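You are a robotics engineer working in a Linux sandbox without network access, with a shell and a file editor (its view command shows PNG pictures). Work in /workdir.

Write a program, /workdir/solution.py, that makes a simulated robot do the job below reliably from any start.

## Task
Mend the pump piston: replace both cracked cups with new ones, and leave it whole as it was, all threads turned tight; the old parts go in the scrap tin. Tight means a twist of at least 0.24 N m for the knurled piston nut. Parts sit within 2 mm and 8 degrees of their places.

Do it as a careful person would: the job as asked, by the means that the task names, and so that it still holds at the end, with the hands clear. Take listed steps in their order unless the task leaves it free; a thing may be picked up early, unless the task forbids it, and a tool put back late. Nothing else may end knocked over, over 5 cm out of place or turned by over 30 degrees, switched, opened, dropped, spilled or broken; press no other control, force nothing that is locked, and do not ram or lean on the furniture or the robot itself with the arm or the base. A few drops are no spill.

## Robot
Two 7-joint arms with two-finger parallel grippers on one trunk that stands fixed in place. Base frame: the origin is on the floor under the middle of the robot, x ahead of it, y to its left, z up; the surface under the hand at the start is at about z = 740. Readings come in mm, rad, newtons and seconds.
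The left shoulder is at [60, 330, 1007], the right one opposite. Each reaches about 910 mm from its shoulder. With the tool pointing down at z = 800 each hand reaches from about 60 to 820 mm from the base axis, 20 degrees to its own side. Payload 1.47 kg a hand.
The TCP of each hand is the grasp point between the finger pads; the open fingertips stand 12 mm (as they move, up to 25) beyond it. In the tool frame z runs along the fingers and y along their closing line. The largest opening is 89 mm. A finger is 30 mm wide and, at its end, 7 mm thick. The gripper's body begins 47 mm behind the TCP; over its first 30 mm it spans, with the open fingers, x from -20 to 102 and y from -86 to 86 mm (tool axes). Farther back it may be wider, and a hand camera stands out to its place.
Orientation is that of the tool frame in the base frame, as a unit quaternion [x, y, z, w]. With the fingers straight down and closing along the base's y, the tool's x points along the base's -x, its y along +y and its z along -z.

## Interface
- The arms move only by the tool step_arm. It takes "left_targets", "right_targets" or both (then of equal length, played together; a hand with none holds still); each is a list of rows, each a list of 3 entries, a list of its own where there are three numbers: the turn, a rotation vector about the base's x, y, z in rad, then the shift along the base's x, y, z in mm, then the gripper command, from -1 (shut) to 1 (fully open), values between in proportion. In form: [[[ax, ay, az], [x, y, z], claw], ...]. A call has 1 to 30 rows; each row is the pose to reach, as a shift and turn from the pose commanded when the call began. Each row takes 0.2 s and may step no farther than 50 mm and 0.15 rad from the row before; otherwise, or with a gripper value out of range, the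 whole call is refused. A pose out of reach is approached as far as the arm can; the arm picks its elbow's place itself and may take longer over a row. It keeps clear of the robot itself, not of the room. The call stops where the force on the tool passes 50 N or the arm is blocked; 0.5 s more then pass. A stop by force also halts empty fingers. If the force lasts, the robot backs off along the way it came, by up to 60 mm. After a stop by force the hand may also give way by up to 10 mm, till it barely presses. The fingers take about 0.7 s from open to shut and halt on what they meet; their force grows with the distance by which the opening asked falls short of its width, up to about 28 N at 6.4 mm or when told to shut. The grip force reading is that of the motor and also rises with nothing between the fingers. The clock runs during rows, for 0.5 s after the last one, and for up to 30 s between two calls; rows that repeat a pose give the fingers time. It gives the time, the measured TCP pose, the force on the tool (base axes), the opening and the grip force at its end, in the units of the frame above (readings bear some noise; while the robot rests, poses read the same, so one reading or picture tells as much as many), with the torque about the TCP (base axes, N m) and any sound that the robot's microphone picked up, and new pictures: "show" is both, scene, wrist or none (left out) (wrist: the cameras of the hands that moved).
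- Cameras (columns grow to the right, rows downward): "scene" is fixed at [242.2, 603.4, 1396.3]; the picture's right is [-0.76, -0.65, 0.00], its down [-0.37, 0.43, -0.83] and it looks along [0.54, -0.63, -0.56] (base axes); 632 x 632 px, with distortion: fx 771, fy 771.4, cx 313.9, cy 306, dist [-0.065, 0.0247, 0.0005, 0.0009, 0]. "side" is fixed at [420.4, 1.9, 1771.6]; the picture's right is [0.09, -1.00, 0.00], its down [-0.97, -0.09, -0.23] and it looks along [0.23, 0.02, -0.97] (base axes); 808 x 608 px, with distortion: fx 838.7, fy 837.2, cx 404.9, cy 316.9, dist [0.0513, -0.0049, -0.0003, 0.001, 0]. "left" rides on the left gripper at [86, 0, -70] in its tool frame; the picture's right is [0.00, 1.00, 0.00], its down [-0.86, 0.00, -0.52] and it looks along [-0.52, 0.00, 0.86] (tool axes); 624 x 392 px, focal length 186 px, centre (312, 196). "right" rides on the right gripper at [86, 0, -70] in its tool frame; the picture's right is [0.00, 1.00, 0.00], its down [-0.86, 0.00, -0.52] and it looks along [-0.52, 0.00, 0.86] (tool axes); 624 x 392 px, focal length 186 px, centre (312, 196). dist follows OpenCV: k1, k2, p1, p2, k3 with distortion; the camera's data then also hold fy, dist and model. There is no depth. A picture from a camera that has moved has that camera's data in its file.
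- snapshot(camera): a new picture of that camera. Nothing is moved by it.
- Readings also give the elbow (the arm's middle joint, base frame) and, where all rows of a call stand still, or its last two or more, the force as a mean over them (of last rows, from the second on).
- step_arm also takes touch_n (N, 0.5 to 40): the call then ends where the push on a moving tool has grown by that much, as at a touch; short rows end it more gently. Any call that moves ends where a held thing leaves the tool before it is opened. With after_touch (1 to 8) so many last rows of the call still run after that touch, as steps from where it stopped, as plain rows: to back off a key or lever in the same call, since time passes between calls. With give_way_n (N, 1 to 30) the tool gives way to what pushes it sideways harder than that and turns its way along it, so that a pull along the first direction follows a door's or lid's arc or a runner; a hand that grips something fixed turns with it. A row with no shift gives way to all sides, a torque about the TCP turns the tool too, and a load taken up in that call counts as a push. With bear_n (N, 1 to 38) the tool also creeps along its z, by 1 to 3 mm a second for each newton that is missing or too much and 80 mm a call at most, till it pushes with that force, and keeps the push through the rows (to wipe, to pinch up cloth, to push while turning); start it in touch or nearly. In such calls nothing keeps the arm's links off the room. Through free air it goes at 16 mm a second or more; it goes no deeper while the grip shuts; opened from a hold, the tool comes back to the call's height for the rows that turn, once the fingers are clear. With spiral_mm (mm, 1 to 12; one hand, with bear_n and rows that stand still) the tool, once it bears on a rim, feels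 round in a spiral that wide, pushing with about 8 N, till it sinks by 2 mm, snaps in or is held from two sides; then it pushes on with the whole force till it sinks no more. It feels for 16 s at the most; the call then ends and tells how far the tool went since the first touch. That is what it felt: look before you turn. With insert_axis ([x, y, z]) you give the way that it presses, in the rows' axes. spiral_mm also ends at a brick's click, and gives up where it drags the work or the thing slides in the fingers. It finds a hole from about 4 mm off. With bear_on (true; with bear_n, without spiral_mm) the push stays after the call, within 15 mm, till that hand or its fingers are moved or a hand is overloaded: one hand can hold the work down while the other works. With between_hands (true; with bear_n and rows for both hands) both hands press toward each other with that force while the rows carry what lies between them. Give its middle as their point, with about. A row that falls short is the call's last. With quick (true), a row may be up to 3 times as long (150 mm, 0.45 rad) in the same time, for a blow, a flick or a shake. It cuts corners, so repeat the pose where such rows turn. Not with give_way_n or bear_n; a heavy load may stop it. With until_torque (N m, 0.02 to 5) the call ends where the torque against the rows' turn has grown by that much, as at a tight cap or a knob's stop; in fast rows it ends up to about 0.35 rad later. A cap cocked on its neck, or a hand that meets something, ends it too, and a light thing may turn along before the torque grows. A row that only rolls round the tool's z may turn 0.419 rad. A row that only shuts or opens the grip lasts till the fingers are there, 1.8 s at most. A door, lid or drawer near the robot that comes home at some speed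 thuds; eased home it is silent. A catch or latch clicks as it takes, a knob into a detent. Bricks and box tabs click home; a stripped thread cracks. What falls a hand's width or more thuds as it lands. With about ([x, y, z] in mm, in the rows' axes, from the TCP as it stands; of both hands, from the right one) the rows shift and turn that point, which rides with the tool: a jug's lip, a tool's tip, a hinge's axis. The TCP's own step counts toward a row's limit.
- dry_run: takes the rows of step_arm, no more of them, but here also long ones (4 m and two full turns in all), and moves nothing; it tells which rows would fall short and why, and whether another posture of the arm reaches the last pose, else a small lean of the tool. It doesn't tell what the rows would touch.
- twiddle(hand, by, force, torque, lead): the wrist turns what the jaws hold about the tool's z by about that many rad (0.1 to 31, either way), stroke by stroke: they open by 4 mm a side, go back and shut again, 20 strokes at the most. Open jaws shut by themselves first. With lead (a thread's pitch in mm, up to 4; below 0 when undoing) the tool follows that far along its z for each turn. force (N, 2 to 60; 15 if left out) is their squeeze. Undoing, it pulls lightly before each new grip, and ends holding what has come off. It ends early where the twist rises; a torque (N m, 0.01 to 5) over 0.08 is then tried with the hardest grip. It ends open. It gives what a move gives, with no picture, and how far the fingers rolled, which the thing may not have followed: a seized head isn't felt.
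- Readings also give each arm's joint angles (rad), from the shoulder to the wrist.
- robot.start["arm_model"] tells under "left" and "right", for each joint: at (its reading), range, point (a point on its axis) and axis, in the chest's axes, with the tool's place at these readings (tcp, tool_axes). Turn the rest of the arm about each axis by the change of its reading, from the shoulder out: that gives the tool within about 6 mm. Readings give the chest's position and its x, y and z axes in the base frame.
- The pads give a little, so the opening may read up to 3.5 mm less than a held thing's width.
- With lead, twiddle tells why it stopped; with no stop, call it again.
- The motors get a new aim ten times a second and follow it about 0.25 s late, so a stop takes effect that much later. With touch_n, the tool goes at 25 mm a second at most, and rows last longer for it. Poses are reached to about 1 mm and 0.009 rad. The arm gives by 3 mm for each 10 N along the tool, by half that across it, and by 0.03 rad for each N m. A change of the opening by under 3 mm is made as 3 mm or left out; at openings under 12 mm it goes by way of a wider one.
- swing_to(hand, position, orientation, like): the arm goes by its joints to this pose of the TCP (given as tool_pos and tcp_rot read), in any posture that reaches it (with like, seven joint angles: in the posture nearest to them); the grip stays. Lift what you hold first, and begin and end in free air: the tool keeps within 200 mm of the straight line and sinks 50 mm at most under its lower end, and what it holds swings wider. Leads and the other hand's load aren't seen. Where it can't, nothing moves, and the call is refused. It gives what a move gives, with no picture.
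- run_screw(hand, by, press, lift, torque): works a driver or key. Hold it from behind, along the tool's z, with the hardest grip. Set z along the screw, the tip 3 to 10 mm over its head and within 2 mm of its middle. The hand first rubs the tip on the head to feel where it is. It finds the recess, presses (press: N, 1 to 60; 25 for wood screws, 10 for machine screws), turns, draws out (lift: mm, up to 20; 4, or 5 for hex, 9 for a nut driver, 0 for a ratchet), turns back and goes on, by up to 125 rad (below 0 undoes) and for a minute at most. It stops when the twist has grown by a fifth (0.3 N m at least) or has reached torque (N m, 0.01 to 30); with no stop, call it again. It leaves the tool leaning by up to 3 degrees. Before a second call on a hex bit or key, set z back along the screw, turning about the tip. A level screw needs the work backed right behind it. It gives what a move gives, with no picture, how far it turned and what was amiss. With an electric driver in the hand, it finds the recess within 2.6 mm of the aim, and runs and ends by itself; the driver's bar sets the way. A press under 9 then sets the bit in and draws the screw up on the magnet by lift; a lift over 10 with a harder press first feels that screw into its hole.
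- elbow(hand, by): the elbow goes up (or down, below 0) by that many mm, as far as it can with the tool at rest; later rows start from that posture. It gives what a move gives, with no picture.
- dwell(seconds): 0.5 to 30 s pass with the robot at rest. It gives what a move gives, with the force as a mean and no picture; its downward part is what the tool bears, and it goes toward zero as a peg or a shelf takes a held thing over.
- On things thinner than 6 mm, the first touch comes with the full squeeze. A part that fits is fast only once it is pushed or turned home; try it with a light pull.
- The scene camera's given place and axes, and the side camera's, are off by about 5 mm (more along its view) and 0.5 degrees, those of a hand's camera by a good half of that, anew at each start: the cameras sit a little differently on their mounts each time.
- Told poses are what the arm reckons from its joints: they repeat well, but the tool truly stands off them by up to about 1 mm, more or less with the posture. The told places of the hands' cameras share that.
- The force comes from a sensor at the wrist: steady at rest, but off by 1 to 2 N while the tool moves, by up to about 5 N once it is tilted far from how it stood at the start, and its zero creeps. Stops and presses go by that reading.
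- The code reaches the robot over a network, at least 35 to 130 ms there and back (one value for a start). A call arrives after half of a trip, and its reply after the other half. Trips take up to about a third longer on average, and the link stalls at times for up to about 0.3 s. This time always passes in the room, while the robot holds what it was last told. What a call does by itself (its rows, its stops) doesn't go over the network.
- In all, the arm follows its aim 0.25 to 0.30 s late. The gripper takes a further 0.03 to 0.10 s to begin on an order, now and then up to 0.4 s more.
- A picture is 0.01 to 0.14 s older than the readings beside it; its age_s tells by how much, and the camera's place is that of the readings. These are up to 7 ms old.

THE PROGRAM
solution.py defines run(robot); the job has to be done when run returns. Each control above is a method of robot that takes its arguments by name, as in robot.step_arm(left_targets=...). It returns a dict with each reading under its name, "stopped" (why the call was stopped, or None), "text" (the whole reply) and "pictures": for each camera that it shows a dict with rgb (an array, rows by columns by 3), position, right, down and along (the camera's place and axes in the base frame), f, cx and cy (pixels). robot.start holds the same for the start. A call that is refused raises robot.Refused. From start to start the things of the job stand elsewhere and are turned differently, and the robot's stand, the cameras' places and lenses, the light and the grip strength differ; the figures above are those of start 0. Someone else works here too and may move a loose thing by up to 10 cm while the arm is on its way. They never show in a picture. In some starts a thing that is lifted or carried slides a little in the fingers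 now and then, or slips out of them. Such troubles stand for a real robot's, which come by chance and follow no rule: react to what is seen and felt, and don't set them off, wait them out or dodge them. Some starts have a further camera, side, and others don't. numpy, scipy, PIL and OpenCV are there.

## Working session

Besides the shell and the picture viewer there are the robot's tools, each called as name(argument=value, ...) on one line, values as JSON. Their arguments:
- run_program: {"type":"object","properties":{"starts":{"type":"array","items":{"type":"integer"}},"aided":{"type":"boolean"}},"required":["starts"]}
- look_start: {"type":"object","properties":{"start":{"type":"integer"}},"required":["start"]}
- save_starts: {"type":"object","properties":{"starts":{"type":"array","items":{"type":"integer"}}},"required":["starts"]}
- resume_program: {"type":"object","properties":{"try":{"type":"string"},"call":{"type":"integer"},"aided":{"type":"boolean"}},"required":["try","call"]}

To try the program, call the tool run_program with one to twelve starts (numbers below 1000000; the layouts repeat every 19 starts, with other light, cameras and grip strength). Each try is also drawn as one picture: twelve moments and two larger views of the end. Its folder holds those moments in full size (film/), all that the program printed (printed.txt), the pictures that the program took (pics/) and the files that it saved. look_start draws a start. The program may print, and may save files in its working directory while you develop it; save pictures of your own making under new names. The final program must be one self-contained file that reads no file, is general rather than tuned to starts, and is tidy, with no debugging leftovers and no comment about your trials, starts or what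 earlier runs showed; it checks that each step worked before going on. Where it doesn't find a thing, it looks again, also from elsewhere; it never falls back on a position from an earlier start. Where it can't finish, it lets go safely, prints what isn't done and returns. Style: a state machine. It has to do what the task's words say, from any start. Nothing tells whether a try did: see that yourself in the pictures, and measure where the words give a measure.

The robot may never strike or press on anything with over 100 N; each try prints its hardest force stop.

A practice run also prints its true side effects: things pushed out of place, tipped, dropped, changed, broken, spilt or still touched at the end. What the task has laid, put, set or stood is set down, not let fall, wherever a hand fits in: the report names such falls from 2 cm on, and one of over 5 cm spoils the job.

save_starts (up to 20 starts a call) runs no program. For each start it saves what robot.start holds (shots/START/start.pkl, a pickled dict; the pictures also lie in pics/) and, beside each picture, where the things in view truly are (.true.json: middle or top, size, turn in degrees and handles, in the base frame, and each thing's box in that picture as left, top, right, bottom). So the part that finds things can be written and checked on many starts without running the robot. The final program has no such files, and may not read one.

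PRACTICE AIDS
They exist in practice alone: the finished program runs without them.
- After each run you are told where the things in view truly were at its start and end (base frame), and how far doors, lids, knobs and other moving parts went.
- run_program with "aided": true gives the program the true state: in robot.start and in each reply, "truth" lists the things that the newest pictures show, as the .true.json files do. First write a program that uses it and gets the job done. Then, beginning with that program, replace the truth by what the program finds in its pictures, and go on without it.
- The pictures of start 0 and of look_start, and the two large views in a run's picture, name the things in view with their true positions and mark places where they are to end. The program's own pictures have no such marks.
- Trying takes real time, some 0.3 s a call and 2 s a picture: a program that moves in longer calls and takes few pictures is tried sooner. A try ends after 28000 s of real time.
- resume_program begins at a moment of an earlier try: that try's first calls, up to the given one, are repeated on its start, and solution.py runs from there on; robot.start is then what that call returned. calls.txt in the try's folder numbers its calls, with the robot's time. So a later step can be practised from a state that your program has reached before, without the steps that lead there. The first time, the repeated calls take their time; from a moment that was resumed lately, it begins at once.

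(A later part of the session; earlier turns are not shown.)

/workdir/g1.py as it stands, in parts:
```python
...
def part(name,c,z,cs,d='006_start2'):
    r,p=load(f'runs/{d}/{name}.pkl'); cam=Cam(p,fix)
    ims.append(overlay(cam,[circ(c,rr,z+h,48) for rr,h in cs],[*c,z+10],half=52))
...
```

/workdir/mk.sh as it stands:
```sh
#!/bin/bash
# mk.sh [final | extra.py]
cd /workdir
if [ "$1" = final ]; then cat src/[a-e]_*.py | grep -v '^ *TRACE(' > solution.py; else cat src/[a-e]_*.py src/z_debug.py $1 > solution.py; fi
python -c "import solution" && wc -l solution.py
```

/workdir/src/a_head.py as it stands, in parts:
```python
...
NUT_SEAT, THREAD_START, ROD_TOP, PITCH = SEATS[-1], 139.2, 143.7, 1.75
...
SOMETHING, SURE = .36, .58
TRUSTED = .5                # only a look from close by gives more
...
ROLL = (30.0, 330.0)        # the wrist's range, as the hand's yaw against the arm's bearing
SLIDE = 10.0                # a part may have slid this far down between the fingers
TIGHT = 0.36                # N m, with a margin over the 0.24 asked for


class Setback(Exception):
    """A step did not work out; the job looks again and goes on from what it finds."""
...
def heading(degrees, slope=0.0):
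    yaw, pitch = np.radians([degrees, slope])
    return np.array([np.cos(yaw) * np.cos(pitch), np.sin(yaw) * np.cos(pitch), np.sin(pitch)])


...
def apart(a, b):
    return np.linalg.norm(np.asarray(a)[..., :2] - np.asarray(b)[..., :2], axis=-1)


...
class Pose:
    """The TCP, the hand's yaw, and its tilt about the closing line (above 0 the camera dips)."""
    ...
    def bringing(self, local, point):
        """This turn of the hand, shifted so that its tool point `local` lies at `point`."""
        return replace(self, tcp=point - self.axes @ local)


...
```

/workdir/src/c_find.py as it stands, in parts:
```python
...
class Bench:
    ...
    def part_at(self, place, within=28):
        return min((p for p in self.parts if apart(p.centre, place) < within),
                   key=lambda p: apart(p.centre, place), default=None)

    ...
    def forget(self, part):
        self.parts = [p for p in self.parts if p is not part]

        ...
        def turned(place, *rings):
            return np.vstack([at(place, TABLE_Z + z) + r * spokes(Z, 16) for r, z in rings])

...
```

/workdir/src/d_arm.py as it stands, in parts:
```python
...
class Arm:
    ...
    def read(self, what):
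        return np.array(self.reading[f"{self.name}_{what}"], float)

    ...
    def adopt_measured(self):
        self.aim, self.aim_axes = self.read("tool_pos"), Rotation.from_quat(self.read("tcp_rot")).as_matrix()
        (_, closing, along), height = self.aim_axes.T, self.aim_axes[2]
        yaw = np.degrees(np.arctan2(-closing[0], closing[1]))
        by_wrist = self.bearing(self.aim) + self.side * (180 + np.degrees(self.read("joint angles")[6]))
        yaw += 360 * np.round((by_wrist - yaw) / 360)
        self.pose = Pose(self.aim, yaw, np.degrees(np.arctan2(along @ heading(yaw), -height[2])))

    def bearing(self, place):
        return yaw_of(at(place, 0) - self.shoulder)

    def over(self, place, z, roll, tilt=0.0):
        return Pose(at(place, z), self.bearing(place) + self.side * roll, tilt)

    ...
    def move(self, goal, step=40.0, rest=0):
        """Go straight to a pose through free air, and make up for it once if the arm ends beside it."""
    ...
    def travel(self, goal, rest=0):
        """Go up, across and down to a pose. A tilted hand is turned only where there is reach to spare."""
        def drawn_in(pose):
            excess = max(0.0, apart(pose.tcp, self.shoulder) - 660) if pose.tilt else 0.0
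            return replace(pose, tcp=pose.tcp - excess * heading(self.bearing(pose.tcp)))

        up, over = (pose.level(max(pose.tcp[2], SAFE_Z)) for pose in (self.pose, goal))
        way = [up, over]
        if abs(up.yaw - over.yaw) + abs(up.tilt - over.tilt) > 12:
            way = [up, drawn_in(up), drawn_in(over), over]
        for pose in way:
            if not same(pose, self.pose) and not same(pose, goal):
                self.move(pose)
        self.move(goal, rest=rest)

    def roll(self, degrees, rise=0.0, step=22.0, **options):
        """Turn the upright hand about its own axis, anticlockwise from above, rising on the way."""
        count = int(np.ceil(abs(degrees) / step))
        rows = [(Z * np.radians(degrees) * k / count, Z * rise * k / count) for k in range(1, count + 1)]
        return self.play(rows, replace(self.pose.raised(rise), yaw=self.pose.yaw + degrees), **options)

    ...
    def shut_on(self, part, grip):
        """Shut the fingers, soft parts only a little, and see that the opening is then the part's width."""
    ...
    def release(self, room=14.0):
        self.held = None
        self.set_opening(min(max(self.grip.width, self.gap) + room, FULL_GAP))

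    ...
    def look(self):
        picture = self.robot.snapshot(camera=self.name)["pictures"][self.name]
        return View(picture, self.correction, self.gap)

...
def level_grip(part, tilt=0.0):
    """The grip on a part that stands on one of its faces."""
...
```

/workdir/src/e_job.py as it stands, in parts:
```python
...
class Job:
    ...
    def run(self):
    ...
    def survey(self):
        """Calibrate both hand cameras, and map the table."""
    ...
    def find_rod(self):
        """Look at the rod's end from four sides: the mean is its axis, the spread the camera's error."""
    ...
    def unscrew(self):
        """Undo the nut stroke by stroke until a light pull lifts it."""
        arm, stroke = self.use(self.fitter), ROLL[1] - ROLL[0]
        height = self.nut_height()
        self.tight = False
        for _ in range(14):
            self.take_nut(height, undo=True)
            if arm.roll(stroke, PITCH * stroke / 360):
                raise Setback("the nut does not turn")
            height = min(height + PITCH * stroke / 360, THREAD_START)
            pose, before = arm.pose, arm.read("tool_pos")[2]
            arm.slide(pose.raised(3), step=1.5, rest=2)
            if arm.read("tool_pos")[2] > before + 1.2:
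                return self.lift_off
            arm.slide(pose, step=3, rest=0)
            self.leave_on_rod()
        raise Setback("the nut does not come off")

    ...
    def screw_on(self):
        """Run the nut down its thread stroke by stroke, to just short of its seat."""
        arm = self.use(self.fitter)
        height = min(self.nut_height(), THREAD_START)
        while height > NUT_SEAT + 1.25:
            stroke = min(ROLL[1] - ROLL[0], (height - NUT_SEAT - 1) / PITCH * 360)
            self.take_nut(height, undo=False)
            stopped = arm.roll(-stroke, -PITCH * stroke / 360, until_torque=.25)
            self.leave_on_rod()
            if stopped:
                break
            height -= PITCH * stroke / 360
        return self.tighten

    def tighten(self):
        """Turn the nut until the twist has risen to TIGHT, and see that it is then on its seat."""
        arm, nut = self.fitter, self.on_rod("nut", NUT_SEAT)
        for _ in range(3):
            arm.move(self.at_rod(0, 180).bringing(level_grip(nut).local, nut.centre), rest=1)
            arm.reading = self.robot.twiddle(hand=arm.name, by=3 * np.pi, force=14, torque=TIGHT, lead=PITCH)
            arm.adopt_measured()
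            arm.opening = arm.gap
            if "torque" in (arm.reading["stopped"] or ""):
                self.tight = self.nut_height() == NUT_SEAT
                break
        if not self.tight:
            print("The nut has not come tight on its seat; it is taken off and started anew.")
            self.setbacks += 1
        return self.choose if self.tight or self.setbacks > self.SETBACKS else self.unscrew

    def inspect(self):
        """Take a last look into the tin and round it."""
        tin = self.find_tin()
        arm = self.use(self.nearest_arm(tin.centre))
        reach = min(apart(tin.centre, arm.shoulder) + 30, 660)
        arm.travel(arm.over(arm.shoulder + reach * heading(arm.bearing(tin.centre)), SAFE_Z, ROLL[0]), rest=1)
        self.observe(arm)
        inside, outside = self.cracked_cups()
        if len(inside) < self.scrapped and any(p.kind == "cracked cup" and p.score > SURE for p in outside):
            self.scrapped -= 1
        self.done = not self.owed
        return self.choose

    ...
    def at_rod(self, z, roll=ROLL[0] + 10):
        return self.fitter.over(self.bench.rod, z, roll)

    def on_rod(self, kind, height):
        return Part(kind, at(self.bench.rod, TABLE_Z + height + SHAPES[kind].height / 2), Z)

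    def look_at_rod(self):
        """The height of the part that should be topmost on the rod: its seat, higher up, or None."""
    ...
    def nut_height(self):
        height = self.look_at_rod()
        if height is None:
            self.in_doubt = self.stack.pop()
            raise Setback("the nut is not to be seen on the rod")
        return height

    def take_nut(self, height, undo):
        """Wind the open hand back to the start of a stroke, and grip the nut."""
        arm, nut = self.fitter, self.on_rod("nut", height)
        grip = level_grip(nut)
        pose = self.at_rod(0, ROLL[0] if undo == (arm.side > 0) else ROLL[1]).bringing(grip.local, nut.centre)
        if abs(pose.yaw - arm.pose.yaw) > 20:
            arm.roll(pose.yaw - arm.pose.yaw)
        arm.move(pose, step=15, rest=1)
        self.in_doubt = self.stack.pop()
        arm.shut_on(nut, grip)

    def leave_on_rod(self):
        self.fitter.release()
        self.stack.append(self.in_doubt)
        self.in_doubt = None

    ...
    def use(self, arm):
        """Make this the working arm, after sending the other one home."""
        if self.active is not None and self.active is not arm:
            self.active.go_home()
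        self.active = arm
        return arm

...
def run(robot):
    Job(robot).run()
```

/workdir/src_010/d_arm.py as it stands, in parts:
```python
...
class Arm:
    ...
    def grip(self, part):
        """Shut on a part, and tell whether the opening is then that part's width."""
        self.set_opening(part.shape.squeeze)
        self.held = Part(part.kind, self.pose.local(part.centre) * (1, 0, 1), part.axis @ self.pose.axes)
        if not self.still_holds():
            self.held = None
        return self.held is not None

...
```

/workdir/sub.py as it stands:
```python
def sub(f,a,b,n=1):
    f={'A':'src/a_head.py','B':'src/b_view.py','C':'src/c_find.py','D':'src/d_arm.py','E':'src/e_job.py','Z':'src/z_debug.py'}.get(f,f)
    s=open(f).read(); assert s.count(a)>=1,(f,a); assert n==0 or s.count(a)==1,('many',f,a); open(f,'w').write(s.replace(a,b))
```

View /workdir/m.png

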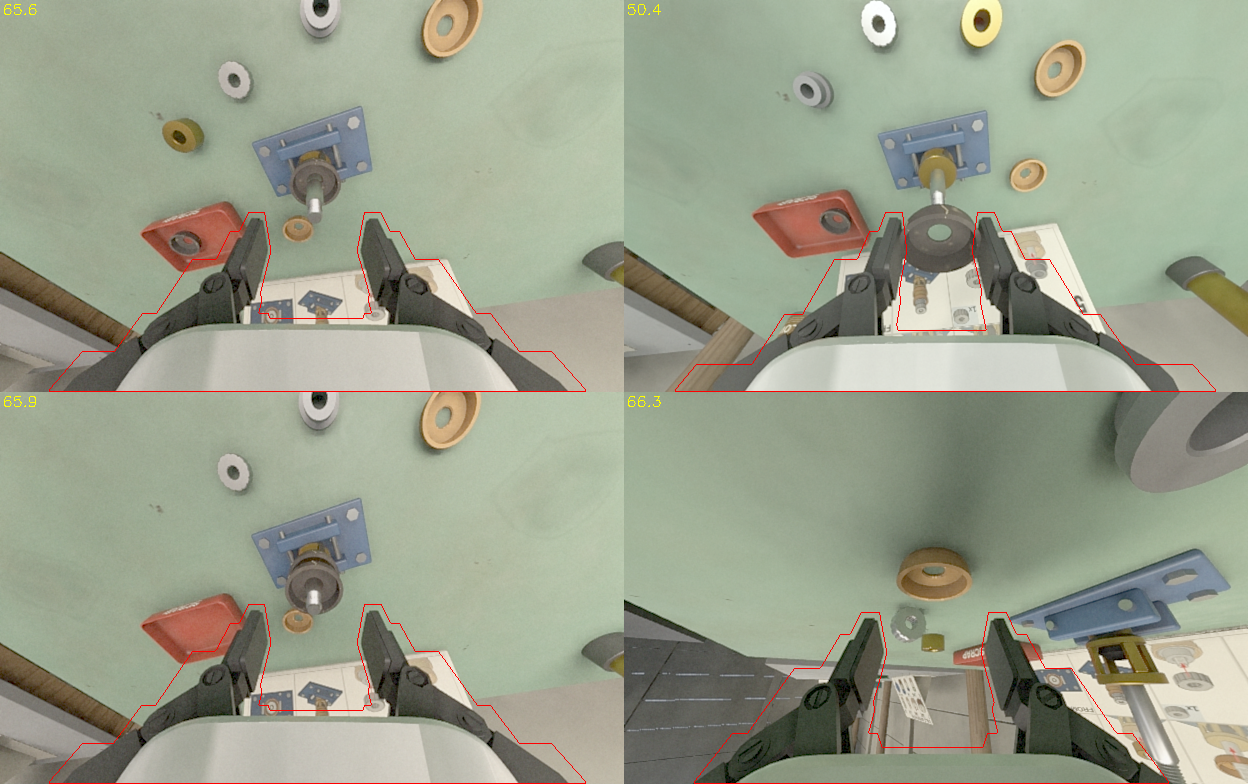

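```bash
cd /workdir && cat > ed4.py <<'EOF'
from sub import sub
sub('C','''                if part is not None and part.score > (SURE if bench.was_dismissed(place) else SOMETHING):
''','''                if part is not None and part.score > SOMETHING \\
                        and (part.trust > TRUSTED or not bench.was_dismissed(part.centre)):
''')
sub('C','''    def was_dismissed(self, place):''','''    def dismiss(self, part):
        self.forget(self.part_at(part.centre))
        self.dismissed.append(part.centre)

    def was_dismissed(self, place):''')
sub('C','''# places where a closer look showed no part after all''','''# places of things that are no parts after all, or out of reach''')
sub('E','''            self.bench.forget(part)
            self.bench.dismissed.append(part.centre)
''','''            self.bench.dismiss(part)
''')
sub('E','''            self.bench.forget(self.bench.part_at(part.centre))
            raise Setback(f"no hand''','''            self.bench.dismiss(part)
            raise Setback(f"no hand''')
sub('A','(920.0, 620.0)','(890.0, 620.0)')
EOF
python ed4.py; cat > x_meas.py <<'EOF'

def measure(job):
    arm=job.use(job.fitter); job.look_at_rod()
    nut=job.on_rod('nut',NUT_SEAT); grip=level_grip(nut)
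    arm.move(job.at_rod(0,180).bringing(grip.local,nut.centre),rest=2)
    t0=job.robot.dwell(seconds=1)[arm.name+'_ft_torque'][2]
    arm.shut_on(nut,grip)
    for sign,n in ((-1,14),(1,30)):
        out=[]
        for k in range(n):
            arm.roll(sign*1.0); r=job.robot.dwell(seconds=.5); out.append(round(r[arm.name+'_ft_torque'][2]-t0,2))
            if sign<0 and abs(out[-1])>.55: break
        print('tighten' if sign<0 else 'loosen',out)
    arm.release(); job.use(None)
def MAIN(job):
    job.run()
    if job.done: measure(job)
EOF
./mk.sh x_meas.py
```

```text
1537 solution.py
```

run_program(starts=[2,0], aided=true)

```text
start 2: the program ran to its end; ended at 661 s after 426 calls; force stops 0; side effects: none; picture: runs/013_start2/film.png
truly, at the start (base frame, mm): new cup middle [477.0, 23.0, 747.0], turned -108.0 degrees; piston spacer middle [600.0, -10.0, 830.0], turned -90.0 degrees; new cup middle [599.0, 219.0, 747.0], turned -17.0 degrees; piston follower middle [600.0, -10.0, 857.0], turned -90.0 degrees; knurled piston nut middle [600.0, -10.0, 876.0], turned -90.0 degrees; cracked cup middle [600.0, -10.0, 822.0], turned -90.0 degrees; cracked cup middle [600.0, -10.0, 849.0], turned -90.0 degrees; scrap top [680.0, -240.0, 744.0], turned -90.0 degrees
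truly, at the end (base frame, mm): new cup middle [599.0, -10.0, 822.0], turned -127.0 degrees; piston spacer middle [600.0, -10.0, 830.0], turned -87.0 degrees; new cup middle [600.0, -10.0, 849.0], turned -61.0 degrees; piston follower middle [600.0, -11.0, 857.0], turned -86.0 degrees; knurled piston nut middle [600.0, -10.0, 876.0], turned 148.0 degrees; cracked cup middle [681.0, -281.0, 751.0], turned -165.0 degrees; cracked cup middle [681.0, -202.0, 751.0], turned -166.0 degrees; scrap top [680.0, -240.0, 744.0], turned -90.0 degrees
The piston is mended.
tighten [0.01, 0.07, 0.05, 0.22, 0.28, 0.36, 0.18, 0.25, 0.34, 0.23, 0.22, 0.19, 0.1, 0.32]
loosen [-0.15, 0.13, 0.08, 0.05, -0.15, -0.27, -0.11, -0.04, -0.32, -0.12, -0.03, -0.3, -0.14, -0.18, -0.15, -0.12, -0.04, -0.02, -0.02, -0.05, -0.04, 0.04, -0.02, 0.08, -0.01, -0.06, 0.0, -0.01, -0.01, -0.02]
fitter right rod [600.1, -9.9] calls 426 looks 53 steps 48 clock 661.2

start 0: the program ran to its end; ended at 861 s after 492 calls; force stops 0; side effects: none; picture: runs/013_start0/film.png
truly, at the start (base frame, mm): new cup middle [670.0, 232.0, 747.0], turned -161.0 degrees; piston spacer middle [650.0, 40.0, 830.0], turned -90.0 degrees; new cup middle [770.0, 41.0, 747.0], turned 67.0 degrees; piston follower middle [650.0, 40.0, 857.0], turned -90.0 degrees; knurled piston nut middle [650.0, 40.0, 876.0], turned -90.0 degrees; cracked cup middle [650.0, 40.0, 822.0], turned -90.0 degrees; cracked cup middle [650.0, 40.0, 849.0], turned -90.0 degrees; scrap top [730.0, -190.0, 744.0], turned -90.0 degrees
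truly, at the end (base frame, mm): new cup middle [650.0, 41.0, 822.0], turned -167.0 degrees; piston spacer middle [650.0, 41.0, 830.0], turned -91.0 degrees; new cup middle [651.0, 40.0, 849.0], turned 139.0 degrees; piston follower middle [650.0, 40.0, 857.0], turned -88.0 degrees; knurled piston nut middle [650.0, 40.0, 876.0], turned -136.0 degrees; cracked cup middle [731.0, -153.0, 751.0], turned -13.0 degrees; cracked cup middle [731.0, -228.0, 751.0], turned 155.0 degrees; scrap top [730.0, -190.0, 744.0], turned -90.0 degrees
[call 283] Setback in park: the left arm fell short of its goal
The piston is mended.
tighten [-0.04, -0.05, -0.02, 0.13, 0.17, 0.14, 0.19, 0.37, 0.38, 0.2, 0.17, 0.46, 0.12, 0.2]
loosen [-0.07, 0.16, -0.01, -0.02, 0.03, -0.06, -0.02, -0.07, -0.13, -0.17, -0.28, -0.12, -0.12, -0.4, -0.1, 0.05, 0.0, -0.01, -0.06, 0.02, -0.02, -0.05, -0.02, 0.01, -0.04, -0.05, -0.05, -0.04, -0.04, -0.02]
fitter left rod [649.2, 40.5] calls 492 looks 63 steps 60 clock 861.4
```

```bash
cd /workdir && cat lg.sh; for r in 013_start2 013_start0; do grep -n -A14 '== tighten' runs/$r/log.txt | grep -v BENCH | cut -c1-420; done; ls runs/013_start2; tail -50 runs/013_start2/log.txt | cut -c1-200 | head -40
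```

```text
#!/bin/bash
# lg.sh run from to : condensed log between calls
awk -v a=$2 -v b=$3 '{ if ($1 ~ /^[0-9]+$/) n=$1; if (n>=a && n<=b) print }' runs/$1/log.txt | sed -e 's/np.float64//g' -e 's/the force on the tool changed by as much as was asked/TOUCH/' -e 's/; the commanded pose is now the measured one//' -e "s/'//g" -e 's/\.0\b//g' -e 's/piston //g' -e 's/knurled //g'
413:== tighten ['cup', 'spacer', 'cup', 'follower', 'nut'] owed 0 doubt None
414- 319 t=512.9 r step n9 d=[0.0, 0.0, -1.0] w=1.00 p=[599.3, -10.2, 896.5] F=[0.4, 0.0, 0.1] Tz=0.01 g=50.1/0.0 j7=-0.36 el=1183   
415- 320 t=539.8 r twid n1 d=[0.0, 0.0, 0.0] w=0.00 p=[599.8, -9.8, 895.8] F=[0.4, -0.2, 0.4] Tz=-0.01 g=53.7/0.0 j7=0.91 el=1199 {'hand': 'right', 'by': 9.42477796076938, 'force': 14, 'torque': 0.36, 'lead': 1.75} the twist at the wrist rose to the torque asked for ['fingers rolled: 5.027', 'strokes: 4']
416- 321 t=540.7 r step n1 d=[0.0, 0.0, 23.9] w=0.00 p=[600.0, -10.1, 919.2] F=[0.4, -0.1, 0.2] Tz=0.0 g=53.7/0.1 j7=0.93 el=1204   
417- 322 t=545.8 r step n22 d=[0.2, -0.1, 0.0] w=2.86 p=[601.0, -9.6, 919.7] F=[0.3, 0.0, 0.3] Tz=0.0 g=53.7/0.1 j7=-1.74 el=1220   
418- 323 t=547.8 r step n7 d=[0.1, -0.0, 0.0] w=0.78 p=[601.0, -9.9, 919.7] F=[0.2, 0.1, 0.2] Tz=0.0 g=53.7/0.1 j7=-2.48 el=1222   
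419- 324 t=548.9 r step n1 d=[0.0, 0.0, 0.0] w=0.00 p=[601.0, -9.8, 919.7] F=[0.2, 0.2, 0.2] Tz=0.0 g=65.7/0.1 j7=-2.48 el=1222   
420- 325 look right 
422-  ROD nut 129.0 (np.float64(130.6), np.float64(0.8096315726716437)) TRUE knurled piston nut [600.0, -10.0, 876.0] tilt 0 yaw 130.0 z [869.0, 884.0]
423-== inspect ['cup', 'spacer', 'cup', 'follower', 'nut'] owed 0 doubt None
424- 326 t=550.2 r step n1 d=[0.0, 0.0, 16.3] w=0.00 p=[600.6, -10.0, 936.2] F=[0.2, -0.1, 0.5] Tz=0.01 g=65.7/0.0 j7=-2.48 el=1224   
425- 327 t=552.5 r step n8 d=[108.3, -220.9, 0.0] w=0.21 p=[709.1, -231.5, 935.7] F=[0.2, -0.2, -0.4] Tz=0.01 g=65.7/0.1 j7=-2.69 el=1195   
426- 328 look right 
501:== tighten ['cup', 'spacer', 'cup', 'follower', 'nut'] owed 0 doubt None
502- 385 t=708.0 l step n9 d=[0.0, 0.0, -1.0] w=1.00 p=[648.3, 41.9, 896.4] F=[-1.3, -0.2, -0.8] Tz=0.0 g=49.7/0.1 j7=0.04 el=1194   
503- 386 t=735.5 l twid n1 d=[0.0, 0.0, 0.0] w=0.00 p=[649.6, 39.5, 895.8] F=[-1.2, -0.2, -0.5] Tz=0.01 g=53.6/0.1 j7=-1.15 el=1187 {'hand': 'left', 'by': 9.42477796076938, 'force': 14, 'torque': 0.36, 'lead': 1.75} the twist at the wrist rose to the torque asked for ['fingers rolled: 5.009', 'strokes: 4']
504- 387 t=736.5 l step n1 d=[0.0, 0.0, 23.9] w=0.01 p=[648.5, 39.3, 917.5] F=[-1.1, 0.0, -2.2] Tz=0.01 g=53.6/0.1 j7=-1.15 el=1191   
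505- 388 t=739.4 l step n11 d=[-0.4, 1.0, 0.0] w=1.18 p=[648.8, 40.7, 919.9] F=[-1.3, 0.0, -0.8] Tz=0.0 g=53.6/0.0 j7=-2.26 el=1186   
506- 389 t=740.5 l step n1 d=[0.0, 0.0, 0.0] w=0.00 p=[648.9, 40.6, 920.0] F=[-1.0, -0.1, -0.9] Tz=0.0 g=65.5/0.0 j7=-2.26 el=1186   
507- 390 look left 
509-  ROD nut 129.0 (np.float64(130.2), np.float64(0.8233231740777188)) TRUE knurled piston nut [650.0, 40.0, 876.0] tilt 0 yaw -155.0 z [869.0, 884.0]
510-== inspect ['cup', 'spacer', 'cup', 'follower', 'nut'] owed 0 doubt None
511- 391 t=741.9 l step n1 d=[0.0, 0.0, 16.3] w=0.00 p=[649.4, 40.3, 935.8] F=[-0.9, 0.0, -0.8] Tz=0.02 g=65.5/0.1 j7=-2.27 el=1187   
512- 392 t=745.1 l step n12 d=[-339.4, 289.8, 64.0] w=0.28 p=[309.5, 329.8, 999.7] F=[-1.2, -0.3, -1.1] Tz=-0.01 g=65.5/0.1 j7=-2.79 el=1241   
513- 393 t=748.2 r step n12 d=[394.9, 140.2, -64.0] w=0.21 p=[705.2, -189.8, 936.2] F=[0.1, -0.1, -0.3] Tz=0.03 g=59.1/0.0 j7=-2.21 el=1132   
514- 394 look right 
calls.txt
film
film.png
log.txt
pics
printed.txt
solution.py
views.pkl
  ROD nut 129.0 (np.float64(130.6), np.float64(0.7831478182017975)) TRUE knurled piston nut [600.0, -10.0, 876.0] tilt 0 yaw 130.0 z [869.0, 884.0]
 333 t=565.0 r step n21 d=[0.0, 0.0, -23.5] w=2.44 p=[600.5, -10.0, 896.8] F=[0.3, -0.1, 0.1] Tz=0.01 g=65.7/0.1 j7=-0.15 el=1213   
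 335 t=568.2 r step n1 d=[0.0, 0.0, 0.0] w=0.00 p=[600.4, -9.8, 896.6] F=[0.3, -0.3, 0.2] Tz=0.14 g=35.7/27.7 j7=-0.15 el=1213   
 336 t=569.0 r step n1 d=[0.0, 0.0, 0.0] w=0.02 p=[600.4, -9.8, 896.6] F=[0.2, -0.1, 0.2] Tz=0.24 g=35.7/27.8 j7=-0.14 el=1213   
 338 t=571.0 r step n1 d=[0.0, 0.0, 0.0] w=0.02 p=[600.4, -9.8, 896.6] F=[0.3, -0.3, 0.3] Tz=0.22 g=35.1/27.8 j7=-0.13 el=1213   
 340 t=573.0 r step n1 d=[0.0, 0.0, 0.0] w=0.02 p=[600.4, -9.8, 896.6] F=[0.4, -0.2, 0.0] Tz=0.29 g=35.1/27.7 j7=-0.11 el=1213   
 342 t=575.0 r step n1 d=[0.0, 0.0, 0.0] w=0.02 p=[600.4, -9.8, 896.6] F=[0.3, -0.4, 0.0] Tz=0.34 g=35.1/27.4 j7=-0.10 el=1212   
 344 t=577.0 r step n1 d=[0.0, 0.0, 0.0] w=0.02 p=[600.4, -9.8, 896.6] F=[0.1, -0.4, 0.0] Tz=0.34 g=35.1/26.9 j7=-0.08 el=1212   
 346 t=579.0 r step n1 d=[0.0, 0.0, 0.0] w=0.02 p=[600.5, -9.8, 896.6] F=[0.2, -0.4, -0.1] Tz=0.34 g=35.7/27.4 j7=-0.07 el=1212   
 348 t=581.0 r step n1 d=[0.0, 0.0, 0.0] w=0.02 p=[600.4, -9.8, 896.6] F=[0.5, -0.5, -0.3] Tz=0.45 g=35.7/27.5 j7=-0.07 el=1211   
 350 t=583.0 r step n1 d=[0.0, 0.0, 0.0] w=0.02 p=[600.5, -9.8, 896.6] F=[0.5, -0.5, -0.2] Tz=0.4 g=35.7/26.9 j7=-0.05 el=1211   
 352 t=585.0 r step n1 d=[0.0, 0.0, 0.0] w=0.02 p=[600.5, -9.8, 896.6] F=[0.5, -0.5, -0.1] Tz=0.52 g=35.7/27.2 j7=-0.03 el=1211   
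 354 t=587.0 r step n1 d=[0.0, 0.0, 0.0] w=0.02 p=[600.5, -9.8, 896.6] F=[0.5, -0.5, -0.1] Tz=0.54 g=35.7/27.3 j7=-0.02 el=1211   
 356 t=588.9 r step n1 d=[0.0, 0.0, 0.0] w=0.02 p=[600.5, -9.8, 896.6] F=[0.7, -0.3, 0.0] Tz=0.54 g=35.7/27.5 j7=-0.01 el=1211   
 358 t=590.9 r step n1 d=[0.0, 0.0, 0.0] w=0.02 p=[600.6, -9.8, 896.6] F=[0.5, -0.4, 0.0] Tz=0.55 g=35.7/27.2 j7=0.01 el=1211   
 360 t=592.9 r step n1 d=[0.0, 0.0, 0.0] w=0.02 p=[600.6, -9.8, 896.6] F=[0.3, -0.4, 0.2] Tz=0.5 g=35.7/28.1 j7=0.03 el=1211   
 362 t=594.9 r step n1 d=[0.0, 0.0, 0.0] w=0.02 p=[600.6, -9.8, 896.6] F=[0.5, -0.6, 0.1] Tz=0.39 g=35.7/27.5 j7=0.05 el=1211   
 364 t=596.9 r step n1 d=[0.0, 0.0, 0.0] w=0.02 p=[600.6, -9.8, 896.6] F=[0.4, 0.2, 0.1] Tz=-0.07 g=35.7/27.2 j7=0.05 el=1211   
 366 t=598.8 r step n1 d=[0.0, 0.0, 0.0] w=0.02 p=[600.5, -9.8, 896.6] F=[0.3, 0.0, 0.3] Tz=-0.13 g=35.7/27.7 j7=0.03 el=1211   
 368 t=600.9 r step n1 d=[0.0, 0.0, 0.0] w=0.02 p=[600.5, -9.8, 896.6] F=[0.3, -0.4, 0.2] Tz=-0.13 g=35.7/28.3 j7=0.02 el=1211   
 370 t=602.9 r step n1 d=[0.0, 0.0, 0.0] w=0.02 p=[600.6, -9.8, 896.6] F=[0.5, -0.4, -0.1] Tz=-0.2 g=35.7/27.2 j7=0.01 el=1211   
 372 t=604.9 r step n1 d=[0.0, 0.0, 0.0] w=0.02 p=[600.6, -9.8, 896.6] F=[0.3, -0.1, -0.1] Tz=-0.27 g=35.7/28.1 j7=-0.01 el=1211   
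 374 t=606.9 r step n1 d=[0.0, 0.0, 0.0] w=0.02 p=[600.6, -9.8, 896.6] F=[0.4, 0.0, 0.0] Tz=-0.24 g=35.7/27.4 j7=-0.02 el=1211   
 376 t=608.9 r step n1 d=[0.0, 0.0, 0.0] w=0.02 p=[600.6, -9.7, 896.5] F=[0.4, 0.3, 0.2] Tz=-0.32 g=35.1/27.6 j7=-0.04 el=1211   
 378 t=610.8 r step n1 d=[0.0, 0.0, 0.0] w=0.02 p=[600.6, -9.7, 896.5] F=[0.1, 0.0, 0.2] Tz=-0.33 g=35.1/27.1 j7=-0.05 el=1211   
 380 t=612.8 r step n1 d=[0.0, 0.0, 0.0] w=0.02 p=[600.7, -9.7, 896.5] F=[0.2, 0.1, 0.2] Tz=-0.41 g=35.1/27.2 j7=-0.07 el=1211   
 382 t=614.8 r step n1 d=[0.0, 0.0, 0.0] w=0.02 p=[600.7, -9.7, 896.5] F=[0.4, 0.1, 0.1] Tz=-0.43 g=35.1/27.4 j7=-0.08 el=1212   
 384 t=616.8 r step n1 d=[0.0, 0.0, 0.0] w=0.02 p=[600.7, -9.7, 896.5] F=[0.3, 0.0, 0.1] Tz=-0.42 g=35.1/27.7 j7=-0.10 el=1212   
 386 t=618.8 r step n1 d=[0.0, 0.0, 0.0] w=0.02 p=[600.7, -9.6, 896.5] F=[0.4, 0.0, 0.2] Tz=-0.41 g=35.1/27.7 j7=-0.12 el=1212   
 388 t=620.8 r step n1 d=[0.0, 0.0, 0.0] w=0.02 p=[600.7, -9.7, 896.5] F=[2.3, 1.6, 0.1] Tz=-0.34 g=35.1/28.2 j7=-0.13 el=1212   
 390 t=622.8 r step n1 d=[0.0, 0.0, 0.0] w=0.02 p=[600.6, -9.7, 896.5] F=[0.4, 0.4, 0.2] Tz=-0.28 g=35.1/27.4 j7=-0.15 el=1213   
 392 t=624.8 r step n1 d=[0.0, 0.0, 0.0] w=0.02 p=[600.6, -9.7, 896.5] F=[0.0, -0.3, 0.3] Tz=-0.38 g=35.1/27.2 j7=-0.17 el=1213   
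 394 t=626.7 r step n1 d=[0.0, 0.0, 0.0] w=0.02 p=[600.6, -9.7, 896.5] F=[-0.1, -0.1, 0.3] Tz=-0.27 g=35.1/28.3 j7=-0.18 el=1213   
 396 t=628.7 r step n1 d=[0.0, 0.0, 0.0] w=0.02 p=[600.6, -9.6, 896.5] F=[0.4, 0.4, 0.2] Tz=-0.15 g=35.1/27.5 j7=-0.21 el=1213   
 398 t=630.7 r step n1 d=[0.0, 0.0, 0.0] w=0.02 p=[600.6, -9.6, 896.5] F=[0.2, -0.3, 0.2] Tz=-0.2 g=35.1/27.6 j7=-0.22 el=1213   
 400 t=632.7 r step n1 d=[0.0, 0.0, 0.0] w=0.02 p=[600.6, -9.6, 896.5] F=[0.4, -0.4, 0.1] Tz=-0.19 g=35.1/27.8 j7=-0.24 el=1213   
 402 t=634.7 r step n1 d=[0.0, 0.0, 0.0] w=0.02 p=[600.6, -9.6, 896.6] F=[0.6, -0.3, 0.0] Tz=0.02 g=35.1/27.8 j7=-0.26 el=1213   
 404 t=636.7 r step n1 d=[0.0, 0.0, 0.0] w=0.02 p=[600.6, -9.6, 896.6] F=[0.7, -0.4, -0.1] Tz=-0.09 g=35.1/27.5 j7=-0.27 el=1213   
 406 t=638.7 r step n1 d=[0.0, 0.0, 0.0] w=0.02 p=[600.6, -9.6, 896.6] F=[0.9, 0.0, 0.1] Tz=0.02 g=35.1/27.9 j7=-0.29 el=1213   
 408 t=640.7 r step n1 d=[0.0, 0.0, 0.0] w=0.02 p=[600.6, -9.6, 896.6] F=[1.3, -0.1, 0.1] Tz=-0.05 g=35.1/27.9 j7=-0.30 el=1214   
```

```bash
cd /workdir && ./lg.sh 013_start0 274 292 | cut -c1-260; cat > x_tq.py <<'EOF'

def nut_yaw(job):
    job.fitter.look(); return [t['yaw'] for t in STATE['truth'] if 'nut' in t['name']]
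def MAIN(job):
    job.survey(); job.find_rod()
    arm=job.use(job.fitter); job.look_at_rod()
    nut=job.on_rod('nut',NUT_SEAT); grip=level_grip(nut)
    def sweep(name,d,n):
        arm.move(job.at_rod(0,180).bringing(grip.local,nut.centre),rest=2); y0=nut_yaw(job)
        arm.shut_on(nut,grip); out=[]
        for k in range(n):
            arm.roll(d); out.append(f"{arm.read('ft_torque')[2]:.2f}"+(f"@{nut_yaw(job)[0]:.0f}" if k%2 else ''))
        print(name,y0,'grip',arm.read('grip_force'),' '.join(out)); arm.release()
    sweep('loosen',2.5,14)
    arm.move(job.at_rod(0,180).bringing(grip.local,nut.centre),rest=2)
    arm.reading=job.robot.twiddle(hand=arm.name, by=3 * np.pi, force=14, torque=TIGHT, lead=PITCH); arm.adopt_measured(); arm.opening=arm.gap
    print(arm.reading['stopped'])
    sweep('tighten',-2.5,20)
    sweep('loosen',2.5,14)
    job.use(None)
EOF
./mk.sh x_tq.py
```

```text
 274 look left 
  BENCH ([731.9, -167.6], 90) [(follower, 521.6, 160.2, 1, 0.87, 1), (cracked cup, 730.7, -227.6, 1, 0.71, 1), (cracked cup, 731.3, -151.8, 1, 0.43, 1), (nut, 501, 59, 1, 0.82, 0.82), (cup, 770.9, 39.6, 1, 0.85, 0.85)] 0.1s
  PICK cup [770.9, 39.6, 747.5] [0, 0, 1] 0.85 TRUE new cup [770, 41, 747] tilt 0 yaw 67 z [740, 755]
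 275 t=510.6 l step n9 d=[0, -1.9, -36] w=0.00 p=[769.1, 40.9, 770.1] F=[-1.3, -0.7, -0.6] Tz=0.08 g=65.5/0 j7=2.35 el=1086 {touch_n: 6}  
 276 t=512.2 l step n1 d=[0, 0, 0] w=0.00 p=[769.2, 40.9, 770.6] F=[-0.8, -0.5, 1.5] Tz=0.07 g=48.3/11.8 j7=2.35 el=1087   
 277 t=513.7 l step n2 d=[0, 0, 30] w=0.00 p=[768.8, 41.2, 799.9] F=[-1, -0.3, -0.9] Tz=0.05 g=48.3/11.4 j7=2.36 el=1101   
== park [cup, spacer] owed 0 doubt None
 278 t=515.4 l step n4 d=[0, 0, 136.9] w=0.00 p=[769.2, 41.7, 936.8] F=[-1.3, -0.2, -0.6] Tz=0.06 g=48.3/12 j7=2.45 el=1131   
 279 t=516.9 l step n3 d=[-97.9, 39.8, 0] w=0.00 p=[670.4, 80.8, 936.4] F=[-0.7, -0.6, -0.4] Tz=0.05 g=48.3/11.6 j7=2.34 el=1245   
 280 t=521 l step n22 d=[-78.8, -62, 0] w=2.83 p=[609.8, 35.5, 935.6] F=[-0.6, -0.4, -1.1] Tz=-0.01 g=48.3/11.7 j7=0.59 el=1088   [left hand out of reach, approached as far as the arm can: row 17 (row 17: the arm is stretched; short by 2 mm and 0.07 rad)]
 281 t=521.9 l step n22 d=[-75.2, -59.2, 0] w=2.70 p=[606.5, 35.2, 934.7] F=[-1, -0.7, -0.9] Tz=-0.02 g=48.3/11.1 j7=0.54 el=1090   [left hand out of reach, approached as far as the arm can: row 1 (row 1: the arm is stretched; short by 2 mm and 0.07 rad)]
 282 t=522.8 l step n22 d=[-75.5, -63.3, 1.1] w=2.83 p=[603.9, 34, 935.6] F=[-0.6, -0.5, -0.7] Tz=-0.02 g=48.3/12.3 j7=0.48 el=1089   [left hand out of reach, approached as far as the arm can: row 1 (row 1: the arm is stretched; short by 2 mm and 0.07 rad)]
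 283 t=523.7 l step n5 d=[-13.7, -11.5, 0.2] w=0.51 p=[601, 32.8, 934.8] F=[-0.2, -0.3, -0.8] Tz=-0.01 g=48.3/11.6 j7=0.42 el=1091   [left hand out of reach, approached as far as the arm can: row 1 (row 1: the arm is stretched; short by 2 mm and 0.07 rad)]
!! SETBACK the left arm fell short of its goal
== recover [cup, spacer] owed 0 doubt None
== park [cup, spacer] owed 0 doubt None
 284 t=525.1 l step n22 d=[-73.7, -63.7, 1.1] w=2.83 p=[594.4, 29.5, 933.5] F=[-0.6, -0.5, -1] Tz=-0.02 g=48.3/11.7 j7=0.25 el=1102   [left hand out of reach, approached as far as the arm can: row 2 (row 2: the arm is stretched; short by 3 mm and 0.07 rad)]
 285 t=526.6 l step n4 d=[-10, -8.7, 0.1] w=0.39 p=[584.7, 20.9, 934.4] F=[-0.7, -0.8, -1.1] Tz=-0.04 g=48.3/11.7 j7=-0.09 el=1117   
 286 t=531.6 l step n22 d=[-67.4, -60.5, 1.6] w=2.64 p=[517.2, -39.5, 935.7] F=[-1.2, -0.7, -0.9] Tz=0.05 g=48.3/11.9 j7=-2.25 el=1278   
 287 look left (held, cup, [520, -40, 914.4], TRUE new cup [519, -39, 912] tilt 0 yaw 111 z [905, 920])
  BENCH ([731.9, -167.6], 90) [(follower, 521.6, 160.2, 1, 0.87, 1), (cracked cup, 730.7, -227.6, 1, 0.71, 1), (cracked cup, 731.3, -151.8, 1, 0.43, 1), (nut, 501, 59, 1, 0.82, 0.82)] 0.2s
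 288 t=534.4 l step n4 d=[0, 0, -128.9] w=0.00 p=[518, -38.7, 807.7] F=[-1.3, -0.6, -1.1] Tz=0.05 g=48.3/12 j7=-2.00 el=1242   
 289 t=538.1 l step n15 d=[0, 0, -44] w=0.00 p=[517.7, -39.8, 770.5] F=[-1.3, -0.5, -1.1] Tz=0.04 g=48.3/11.5 j7=-1.91 el=1226 {touch_n: 3} stopped in row 15 (left hand): TOUCH; the commanded pose now lies on the rows line, as far along as t 
 290 t=539.2 l step n1 d=[0, 0, 0] w=0.00 p=[517.8, -39.9, 770.5] F=[-1.2, -0.3, -0.8] Tz=0.02 g=65.1/0.1 j7=-1.91 el=1226   
 291 t=541.5 l step n4 d=[0, 0, 40] w=0.01 p=[516.4, -39.6, 809.8] F=[-1.1, -0.5, -1.1] Tz=0.04 g=65.1/0 j7=-1.99 el=1243   
 292 look left 
  BENCH ([731.9, -167.6], 90) [(follower, 521.6, 160.2, 1, 0.87, 1), (cracked cup, 730.7, -227.6, 1, 0.71, 1), (cracked cup, 731.3, -151.8, 1, 0.43, 1), (cup, 520.4, -39.7, 1, 0.78, 0.78), (nut, 501.1, 59.4, 1, 0.72, 0.72)] 0.3s
== fetch [cup, spacer] owed 0 doubt None
1540 solution.py
```

run_program(starts=[1,3,4,5], aided=true)

```text
start 1: the program ran to its end; ended at 125 s after 121 calls; force stops 0; side effects: none; picture: runs/014_start1/film.png
truly, at the start (base frame, mm): new cup middle [704.0, 320.0, 747.0], turned -51.0 degrees; piston spacer middle [650.0, -10.0, 830.0], turned -90.0 degrees; new cup middle [753.0, 186.0, 747.0], turned 132.0 degrees; piston follower middle [650.0, -10.0, 857.0], turned -90.0 degrees; knurled piston nut middle [650.0, -10.0, 876.0], turned -90.0 degrees; cracked cup middle [650.0, -10.0, 822.0], turned -90.0 degrees; cracked cup middle [650.0, -10.0, 849.0], turned -90.0 degrees; scrap top [730.0, -240.0, 744.0], turned -90.0 degrees
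truly, at the end (base frame, mm): new cup middle [704.0, 320.0, 747.0], turned -51.0 degrees; piston spacer middle [650.0, -10.0, 830.0], turned -90.0 degrees; new cup middle [753.0, 186.0, 747.0], turned 132.0 degrees; piston follower middle [650.0, -10.0, 857.0], turned -90.0 degrees; knurled piston nut middle [650.0, -10.0, 876.0], turned -88.0 degrees; cracked cup middle [650.0, -10.0, 822.0], turned -90.0 degrees; cracked cup middle [650.0, -10.0, 849.0], turned -90.0 degrees; scrap top [730.0, -240.0, 744.0], turned -90.0 degrees
loosen [-90.0] grip 27.6 -0.10 0.00@-85 -0.09 0.02@-80 -0.07 0.03@-75 0.01 0.01@-70 -0.01 -0.03@-65 -0.03 0.01@-60 0.01 0.00@-56
the twist at the wrist rose to the torque asked for
tighten [-94.0] grip 27.6 0.40 0.42@-95 0.44 0.37@-96 0.29 0.29@-96 0.25 0.11@-96 0.30 0.45@-97 0.48 0.50@-97 0.37 0.36@-98 0.31 0.26@-98 0.20 0.17@-98 0.24 0.39@-98
loosen [-98.0] grip 28.0 -0.47 -0.37@-98 -0.36 -0.31@-97 -0.28 -0.24@-97 -0.15 -0.21@-97 -0.33 -0.43@-96 -0.47 -0.28@-93 -0.14 -0.10@-88
fitter right rod [650.0, -9.7] calls 121 looks 39 steps 0 clock 125.4

start 3: the program ran to its end; ended at 132 s after 122 calls; force stops 0; side effects: none; picture: runs/014_start3/film.png
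truly, at the start (base frame, mm): new cup middle [738.0, -37.0, 747.0], turned 8.0 degrees; piston spacer middle [650.0, 40.0, 830.0], turned -90.0 degrees; new cup middle [603.0, 187.0, 747.0], turned 66.0 degrees; piston follower middle [650.0, 40.0, 857.0], turned -90.0 degrees; knurled piston nut middle [650.0, 40.0, 876.0], turned -90.0 degrees; cracked cup middle [650.0, 40.0, 822.0], turned -90.0 degrees; cracked cup middle [650.0, 40.0, 849.0], turned -90.0 degrees; scrap top [730.0, -190.0, 744.0], turned -90.0 degrees
truly, at the end (base frame, mm): new cup middle [738.0, -37.0, 747.0], turned 8.0 degrees; piston spacer middle [650.0, 40.0, 830.0], turned -89.0 degrees; new cup middle [603.0, 187.0, 747.0], turned 66.0 degrees; piston follower middle [650.0, 40.0, 857.0], turned -89.0 degrees; knurled piston nut middle [650.0, 40.0, 876.0], turned -102.0 degrees; cracked cup middle [650.0, 40.0, 822.0], turned -90.0 degrees; cracked cup middle [650.0, 40.0, 849.0], turned -89.0 degrees; scrap top [730.0, -190.0, 744.0], turned -90.0 degrees
loosen [-90.0] grip 28.2 -0.13 -0.10@-85 -0.09 -0.07@-80 -0.06 -0.04@-75 -0.04 -0.06@-70 -0.03 -0.03@-65 -0.03 -0.03@-60 -0.01 -0.01@-55
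the twist at the wrist rose to the torque asked for
tighten [-104.0] grip 28.0 0.46 0.54@-104 0.36 0.31@-104 0.28 0.27@-104 0.10 0.27@-104 0.34 0.50@-104 0.45 0.41@-105 0.37 0.26@-105 0.28 0.18@-105 0.12 0.23@-105 0.37 0.45@-105
loosen [-105.0] grip 28.1 -0.47 -0.48@-105 -0.39 -0.33@-104 -0.36 -0.28@-104 -0.19 -0.17@-104 -0.16 -0.26@-103 -0.39 -0.53@-103 -0.43 -0.37@-102
fitter left rod [649.3, 40.0] calls 122 looks 39 steps 0 clock 132.3

start 4: the program ran to its end; ended at 136 s after 121 calls; force stops 0; side effects: none; picture: runs/014_start4/film.png
truly, at the start (base frame, mm): new cup middle [532.0, -3.0, 747.0], turned 63.0 degrees; piston spacer middle [650.0, -10.0, 830.0], turned -90.0 degrees; new cup middle [750.0, 133.0, 747.0], turned 100.0 degrees; piston follower middle [650.0, -10.0, 857.0], turned -90.0 degrees; knurled piston nut middle [650.0, -10.0, 876.0], turned -90.0 degrees; cracked cup middle [650.0, -10.0, 822.0], turned -90.0 degrees; cracked cup middle [650.0, -10.0, 849.0], turned -90.0 degrees; scrap top [730.0, -240.0, 744.0], turned -90.0 degrees
truly, at the end (base frame, mm): new cup middle [532.0, -3.0, 747.0], turned 63.0 degrees; piston spacer middle [650.0, -10.0, 830.0], turned -90.0 degrees; new cup middle [750.0, 133.0, 747.0], turned 100.0 degrees; piston follower middle [650.0, -9.0, 857.0], turned -91.0 degrees; knurled piston nut middle [650.0, -10.0, 876.0], turned -86.0 degrees; cracked cup middle [650.0, -10.0, 822.0], turned -90.0 degrees; cracked cup middle [650.0, -10.0, 849.0], turned -90.0 degrees; scrap top [730.0, -240.0, 744.0], turned -90.0 degrees
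loosen [-90.0] grip 27.5 -0.07 -0.08@-85 0.05 -0.06@-80 0.01 -0.04@-75 -0.05 -0.04@-69 -0.03 -0.03@-65 0.02 -0.01@-60 0.01 0.02@-55
the twist at the wrist rose to the torque asked for
tighten [-96.0] grip 27.4 0.35 0.46@-96 0.40 0.36@-97 0.36 0.33@-97 0.25 0.15@-97 0.25 0.40@-97 0.47 0.48@-98 0.42 0.39@-98 0.33 0.30@-98 0.24 0.18@-99 0.21 0.33@-99
loosen [-99.0] grip 28.1 -0.50 -0.36@-98 -0.30 -0.30@-98 -0.26 -0.22@-97 -0.16 -0.18@-97 -0.33 -0.48@-96 -0.32 -0.11@-91 -0.06 -0.09@-86
fitter right rod [649.6, -9.5] calls 121 looks 39 steps 0 clock 136.2

start 5: the program ran to its end; ended at 136 s after 121 calls; force stops 0; side effects: none; picture: runs/014_start5/film.png
truly, at the start (base frame, mm): new cup middle [713.0, -174.0, 747.0], turned -175.0 degrees; piston spacer middle [600.0, -110.0, 830.0], turned -90.0 degrees; new cup middle [509.0, 58.0, 747.0], turned 154.0 degrees; piston follower middle [600.0, -110.0, 857.0], turned -90.0 degrees; knurled piston nut middle [600.0, -110.0, 876.0], turned -90.0 degrees; cracked cup middle [600.0, -110.0, 822.0], turned -90.0 degrees; cracked cup middle [600.0, -110.0, 849.0], turned -90.0 degrees; scrap top [680.0, -340.0, 744.0], turned -90.0 degrees
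truly, at the end (base frame, mm): new cup middle [713.0, -174.0, 747.0], turned -175.0 degrees; piston spacer middle [600.0, -110.0, 830.0], turned -90.0 degrees; new cup middle [509.0, 58.0, 747.0], turned 154.0 degrees; piston follower middle [600.0, -110.0, 857.0], turned -89.0 degrees; knurled piston nut middle [600.0, -110.0, 876.0], turned -92.0 degrees; cracked cup middle [600.0, -110.0, 822.0], turned -90.0 degrees; cracked cup middle [600.0, -110.0, 849.0], turned -90.0 degrees; scrap top [680.0, -340.0, 744.0], turned -90.0 degrees; scrap tin middle [680.0, -340.0, 755.0], turned -90.0 degrees
loosen [-90.0] grip 26.8 -0.18 0.03@-85 0.01 -0.06@-80 0.04 0.03@-75 -0.05 -0.05@-70 0.03 -0.04@-65 -0.04 -0.04@-60 -0.04 -0.03@-55
the twist at the wrist rose to the torque asked for
tighten [-96.0] grip 27.7 0.36 0.33@-97 0.33 0.25@-97 0.23 0.16@-97 0.33 0.42@-97 0.48 0.40@-98 0.37 0.35@-98 0.30 0.26@-98 0.16 0.15@-98 0.27 0.40@-99 0.43 0.39@-99
loosen [-99.0] grip 27.0 -0.36 -0.44@-99 -0.39 -0.38@-98 -0.41 -0.34@-98 -0.31 -0.26@-97 -0.22 -0.17@-97 -0.28 -0.35@-96 -0.40 -0.25@-92
fitter right rod [599.8, -109.3] calls 121 looks 39 steps 0 clock 135.9
```

```bash
cd /workdir && cat > ed5.py <<'EOF'
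from sub import sub
sub('D','''        """Go up, across and down to a pose. A tilted hand is turned only where there is reach to spare."""
        def drawn_in(pose):
            excess = max(0.0, apart(pose.tcp, self.shoulder) - 660) if pose.tilt else 0.0
            return replace(pose, tcp=pose.tcp - excess * heading(self.bearing(pose.tcp)))
''','''        """Go up, across and down to a pose. A tilted hand is drawn in and righted before it is turned."""
        def drawn_in(pose):
            excess = max(0.0, apart(pose.tcp, self.shoulder) - 660) if abs(pose.tilt) > 1 else 0.0
            return Pose(pose.tcp - excess * heading(self.bearing(pose.tcp)), pose.yaw)
''')
sub('D','''        if abs(up.yaw - over.yaw) + abs(up.tilt - over.tilt) > 12:''','''        if abs(up.yaw - over.yaw) > 25:''')
sub('A','''TIGHT = 0.36                # N m, with a margin over the 0.24 asked for
''','''TIGHT, FIRM = 0.30, 0.40    # N m on the nut: enough, with a margin over the 0.24 asked for, and the aim
''')
s=open('src/e_job.py').read()
a=s.index('    def tighten('); b=s.index('    def inspect(')
s=s[:a]+'''    def tighten(self):
        """Turn the nut home, measure the twist that it bears, and see that it is on its seat."""
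        arm, nut = self.fitter, self.on_rod("nut", NUT_SEAT)
        for _ in range(3):
            arm.move(self.at_rod(0, 180).bringing(level_grip(nut).local, nut.centre), rest=1)
            arm.reading = self.robot.twiddle(hand=arm.name, by=3 * np.pi, force=14, torque=FIRM, lead=PITCH)
            arm.adopt_measured()
            arm.opening = arm.gap
            twist = self.measure_twist()
            if twist >= TIGHT:
                print(f"The nut bears a twist of {twist:.2f} N m.")
                self.tight = self.nut_height() == NUT_SEAT
                break
        if not self.tight:
            print("The nut has not come tight on its seat; it is taken off and started anew.")
            self.setbacks += 1
        return self.choose if self.tight or self.setbacks > self.SETBACKS else self.unscrew

'''+s[b:]
open('src/e_job.py','w').write(s)
sub('E','''    def take_nut(self, height, undo):
        """Wind the open hand back to the start of a stroke, and grip the nut."""
        arm, nut = self.fitter, self.on_rod("nut", height)
        grip = level_grip(nut)
        pose = self.at_rod(0, ROLL[0] if undo == (arm.side > 0) else ROLL[1]).bringing(grip.local, nut.centre)
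''','''    def measure_twist(self):
        """Turn the nut on in small steps, over one knurl at most; the greatest twist that lasted for two steps."""
        arm = self.fitter
        self.take_nut(NUT_SEAT, 180)
        twists, borne = [0.0], 0.0
        while borne < FIRM and len(twists) < 14:
            arm.roll(-2.5)
            twists.append(arm.read("ft_torque")[2])
            borne = max(borne, min(twists[-2:]))
        self.leave_on_rod()
        return borne

    def stroke_start(self, undo):
        return ROLL[0] if undo == (self.fitter.side > 0) else ROLL[1]

    def take_nut(self, height, roll):
        """Wind the open hand to this roll, and grip the nut."""
        arm, nut = self.fitter, self.on_rod("nut", height)
        grip = level_grip(nut)
        pose = self.at_rod(0, roll).bringing(grip.local, nut.centre)
''')
sub('E','self.take_nut(height, undo=True)','self.take_nut(height, self.stroke_start(undo=True))')
sub('E','self.take_nut(height, undo=False)','self.take_nut(height, self.stroke_start(undo=False))')
EOF
python ed5.py; ./mk.sh x_flip.py
```

```text
1569 solution.py
```

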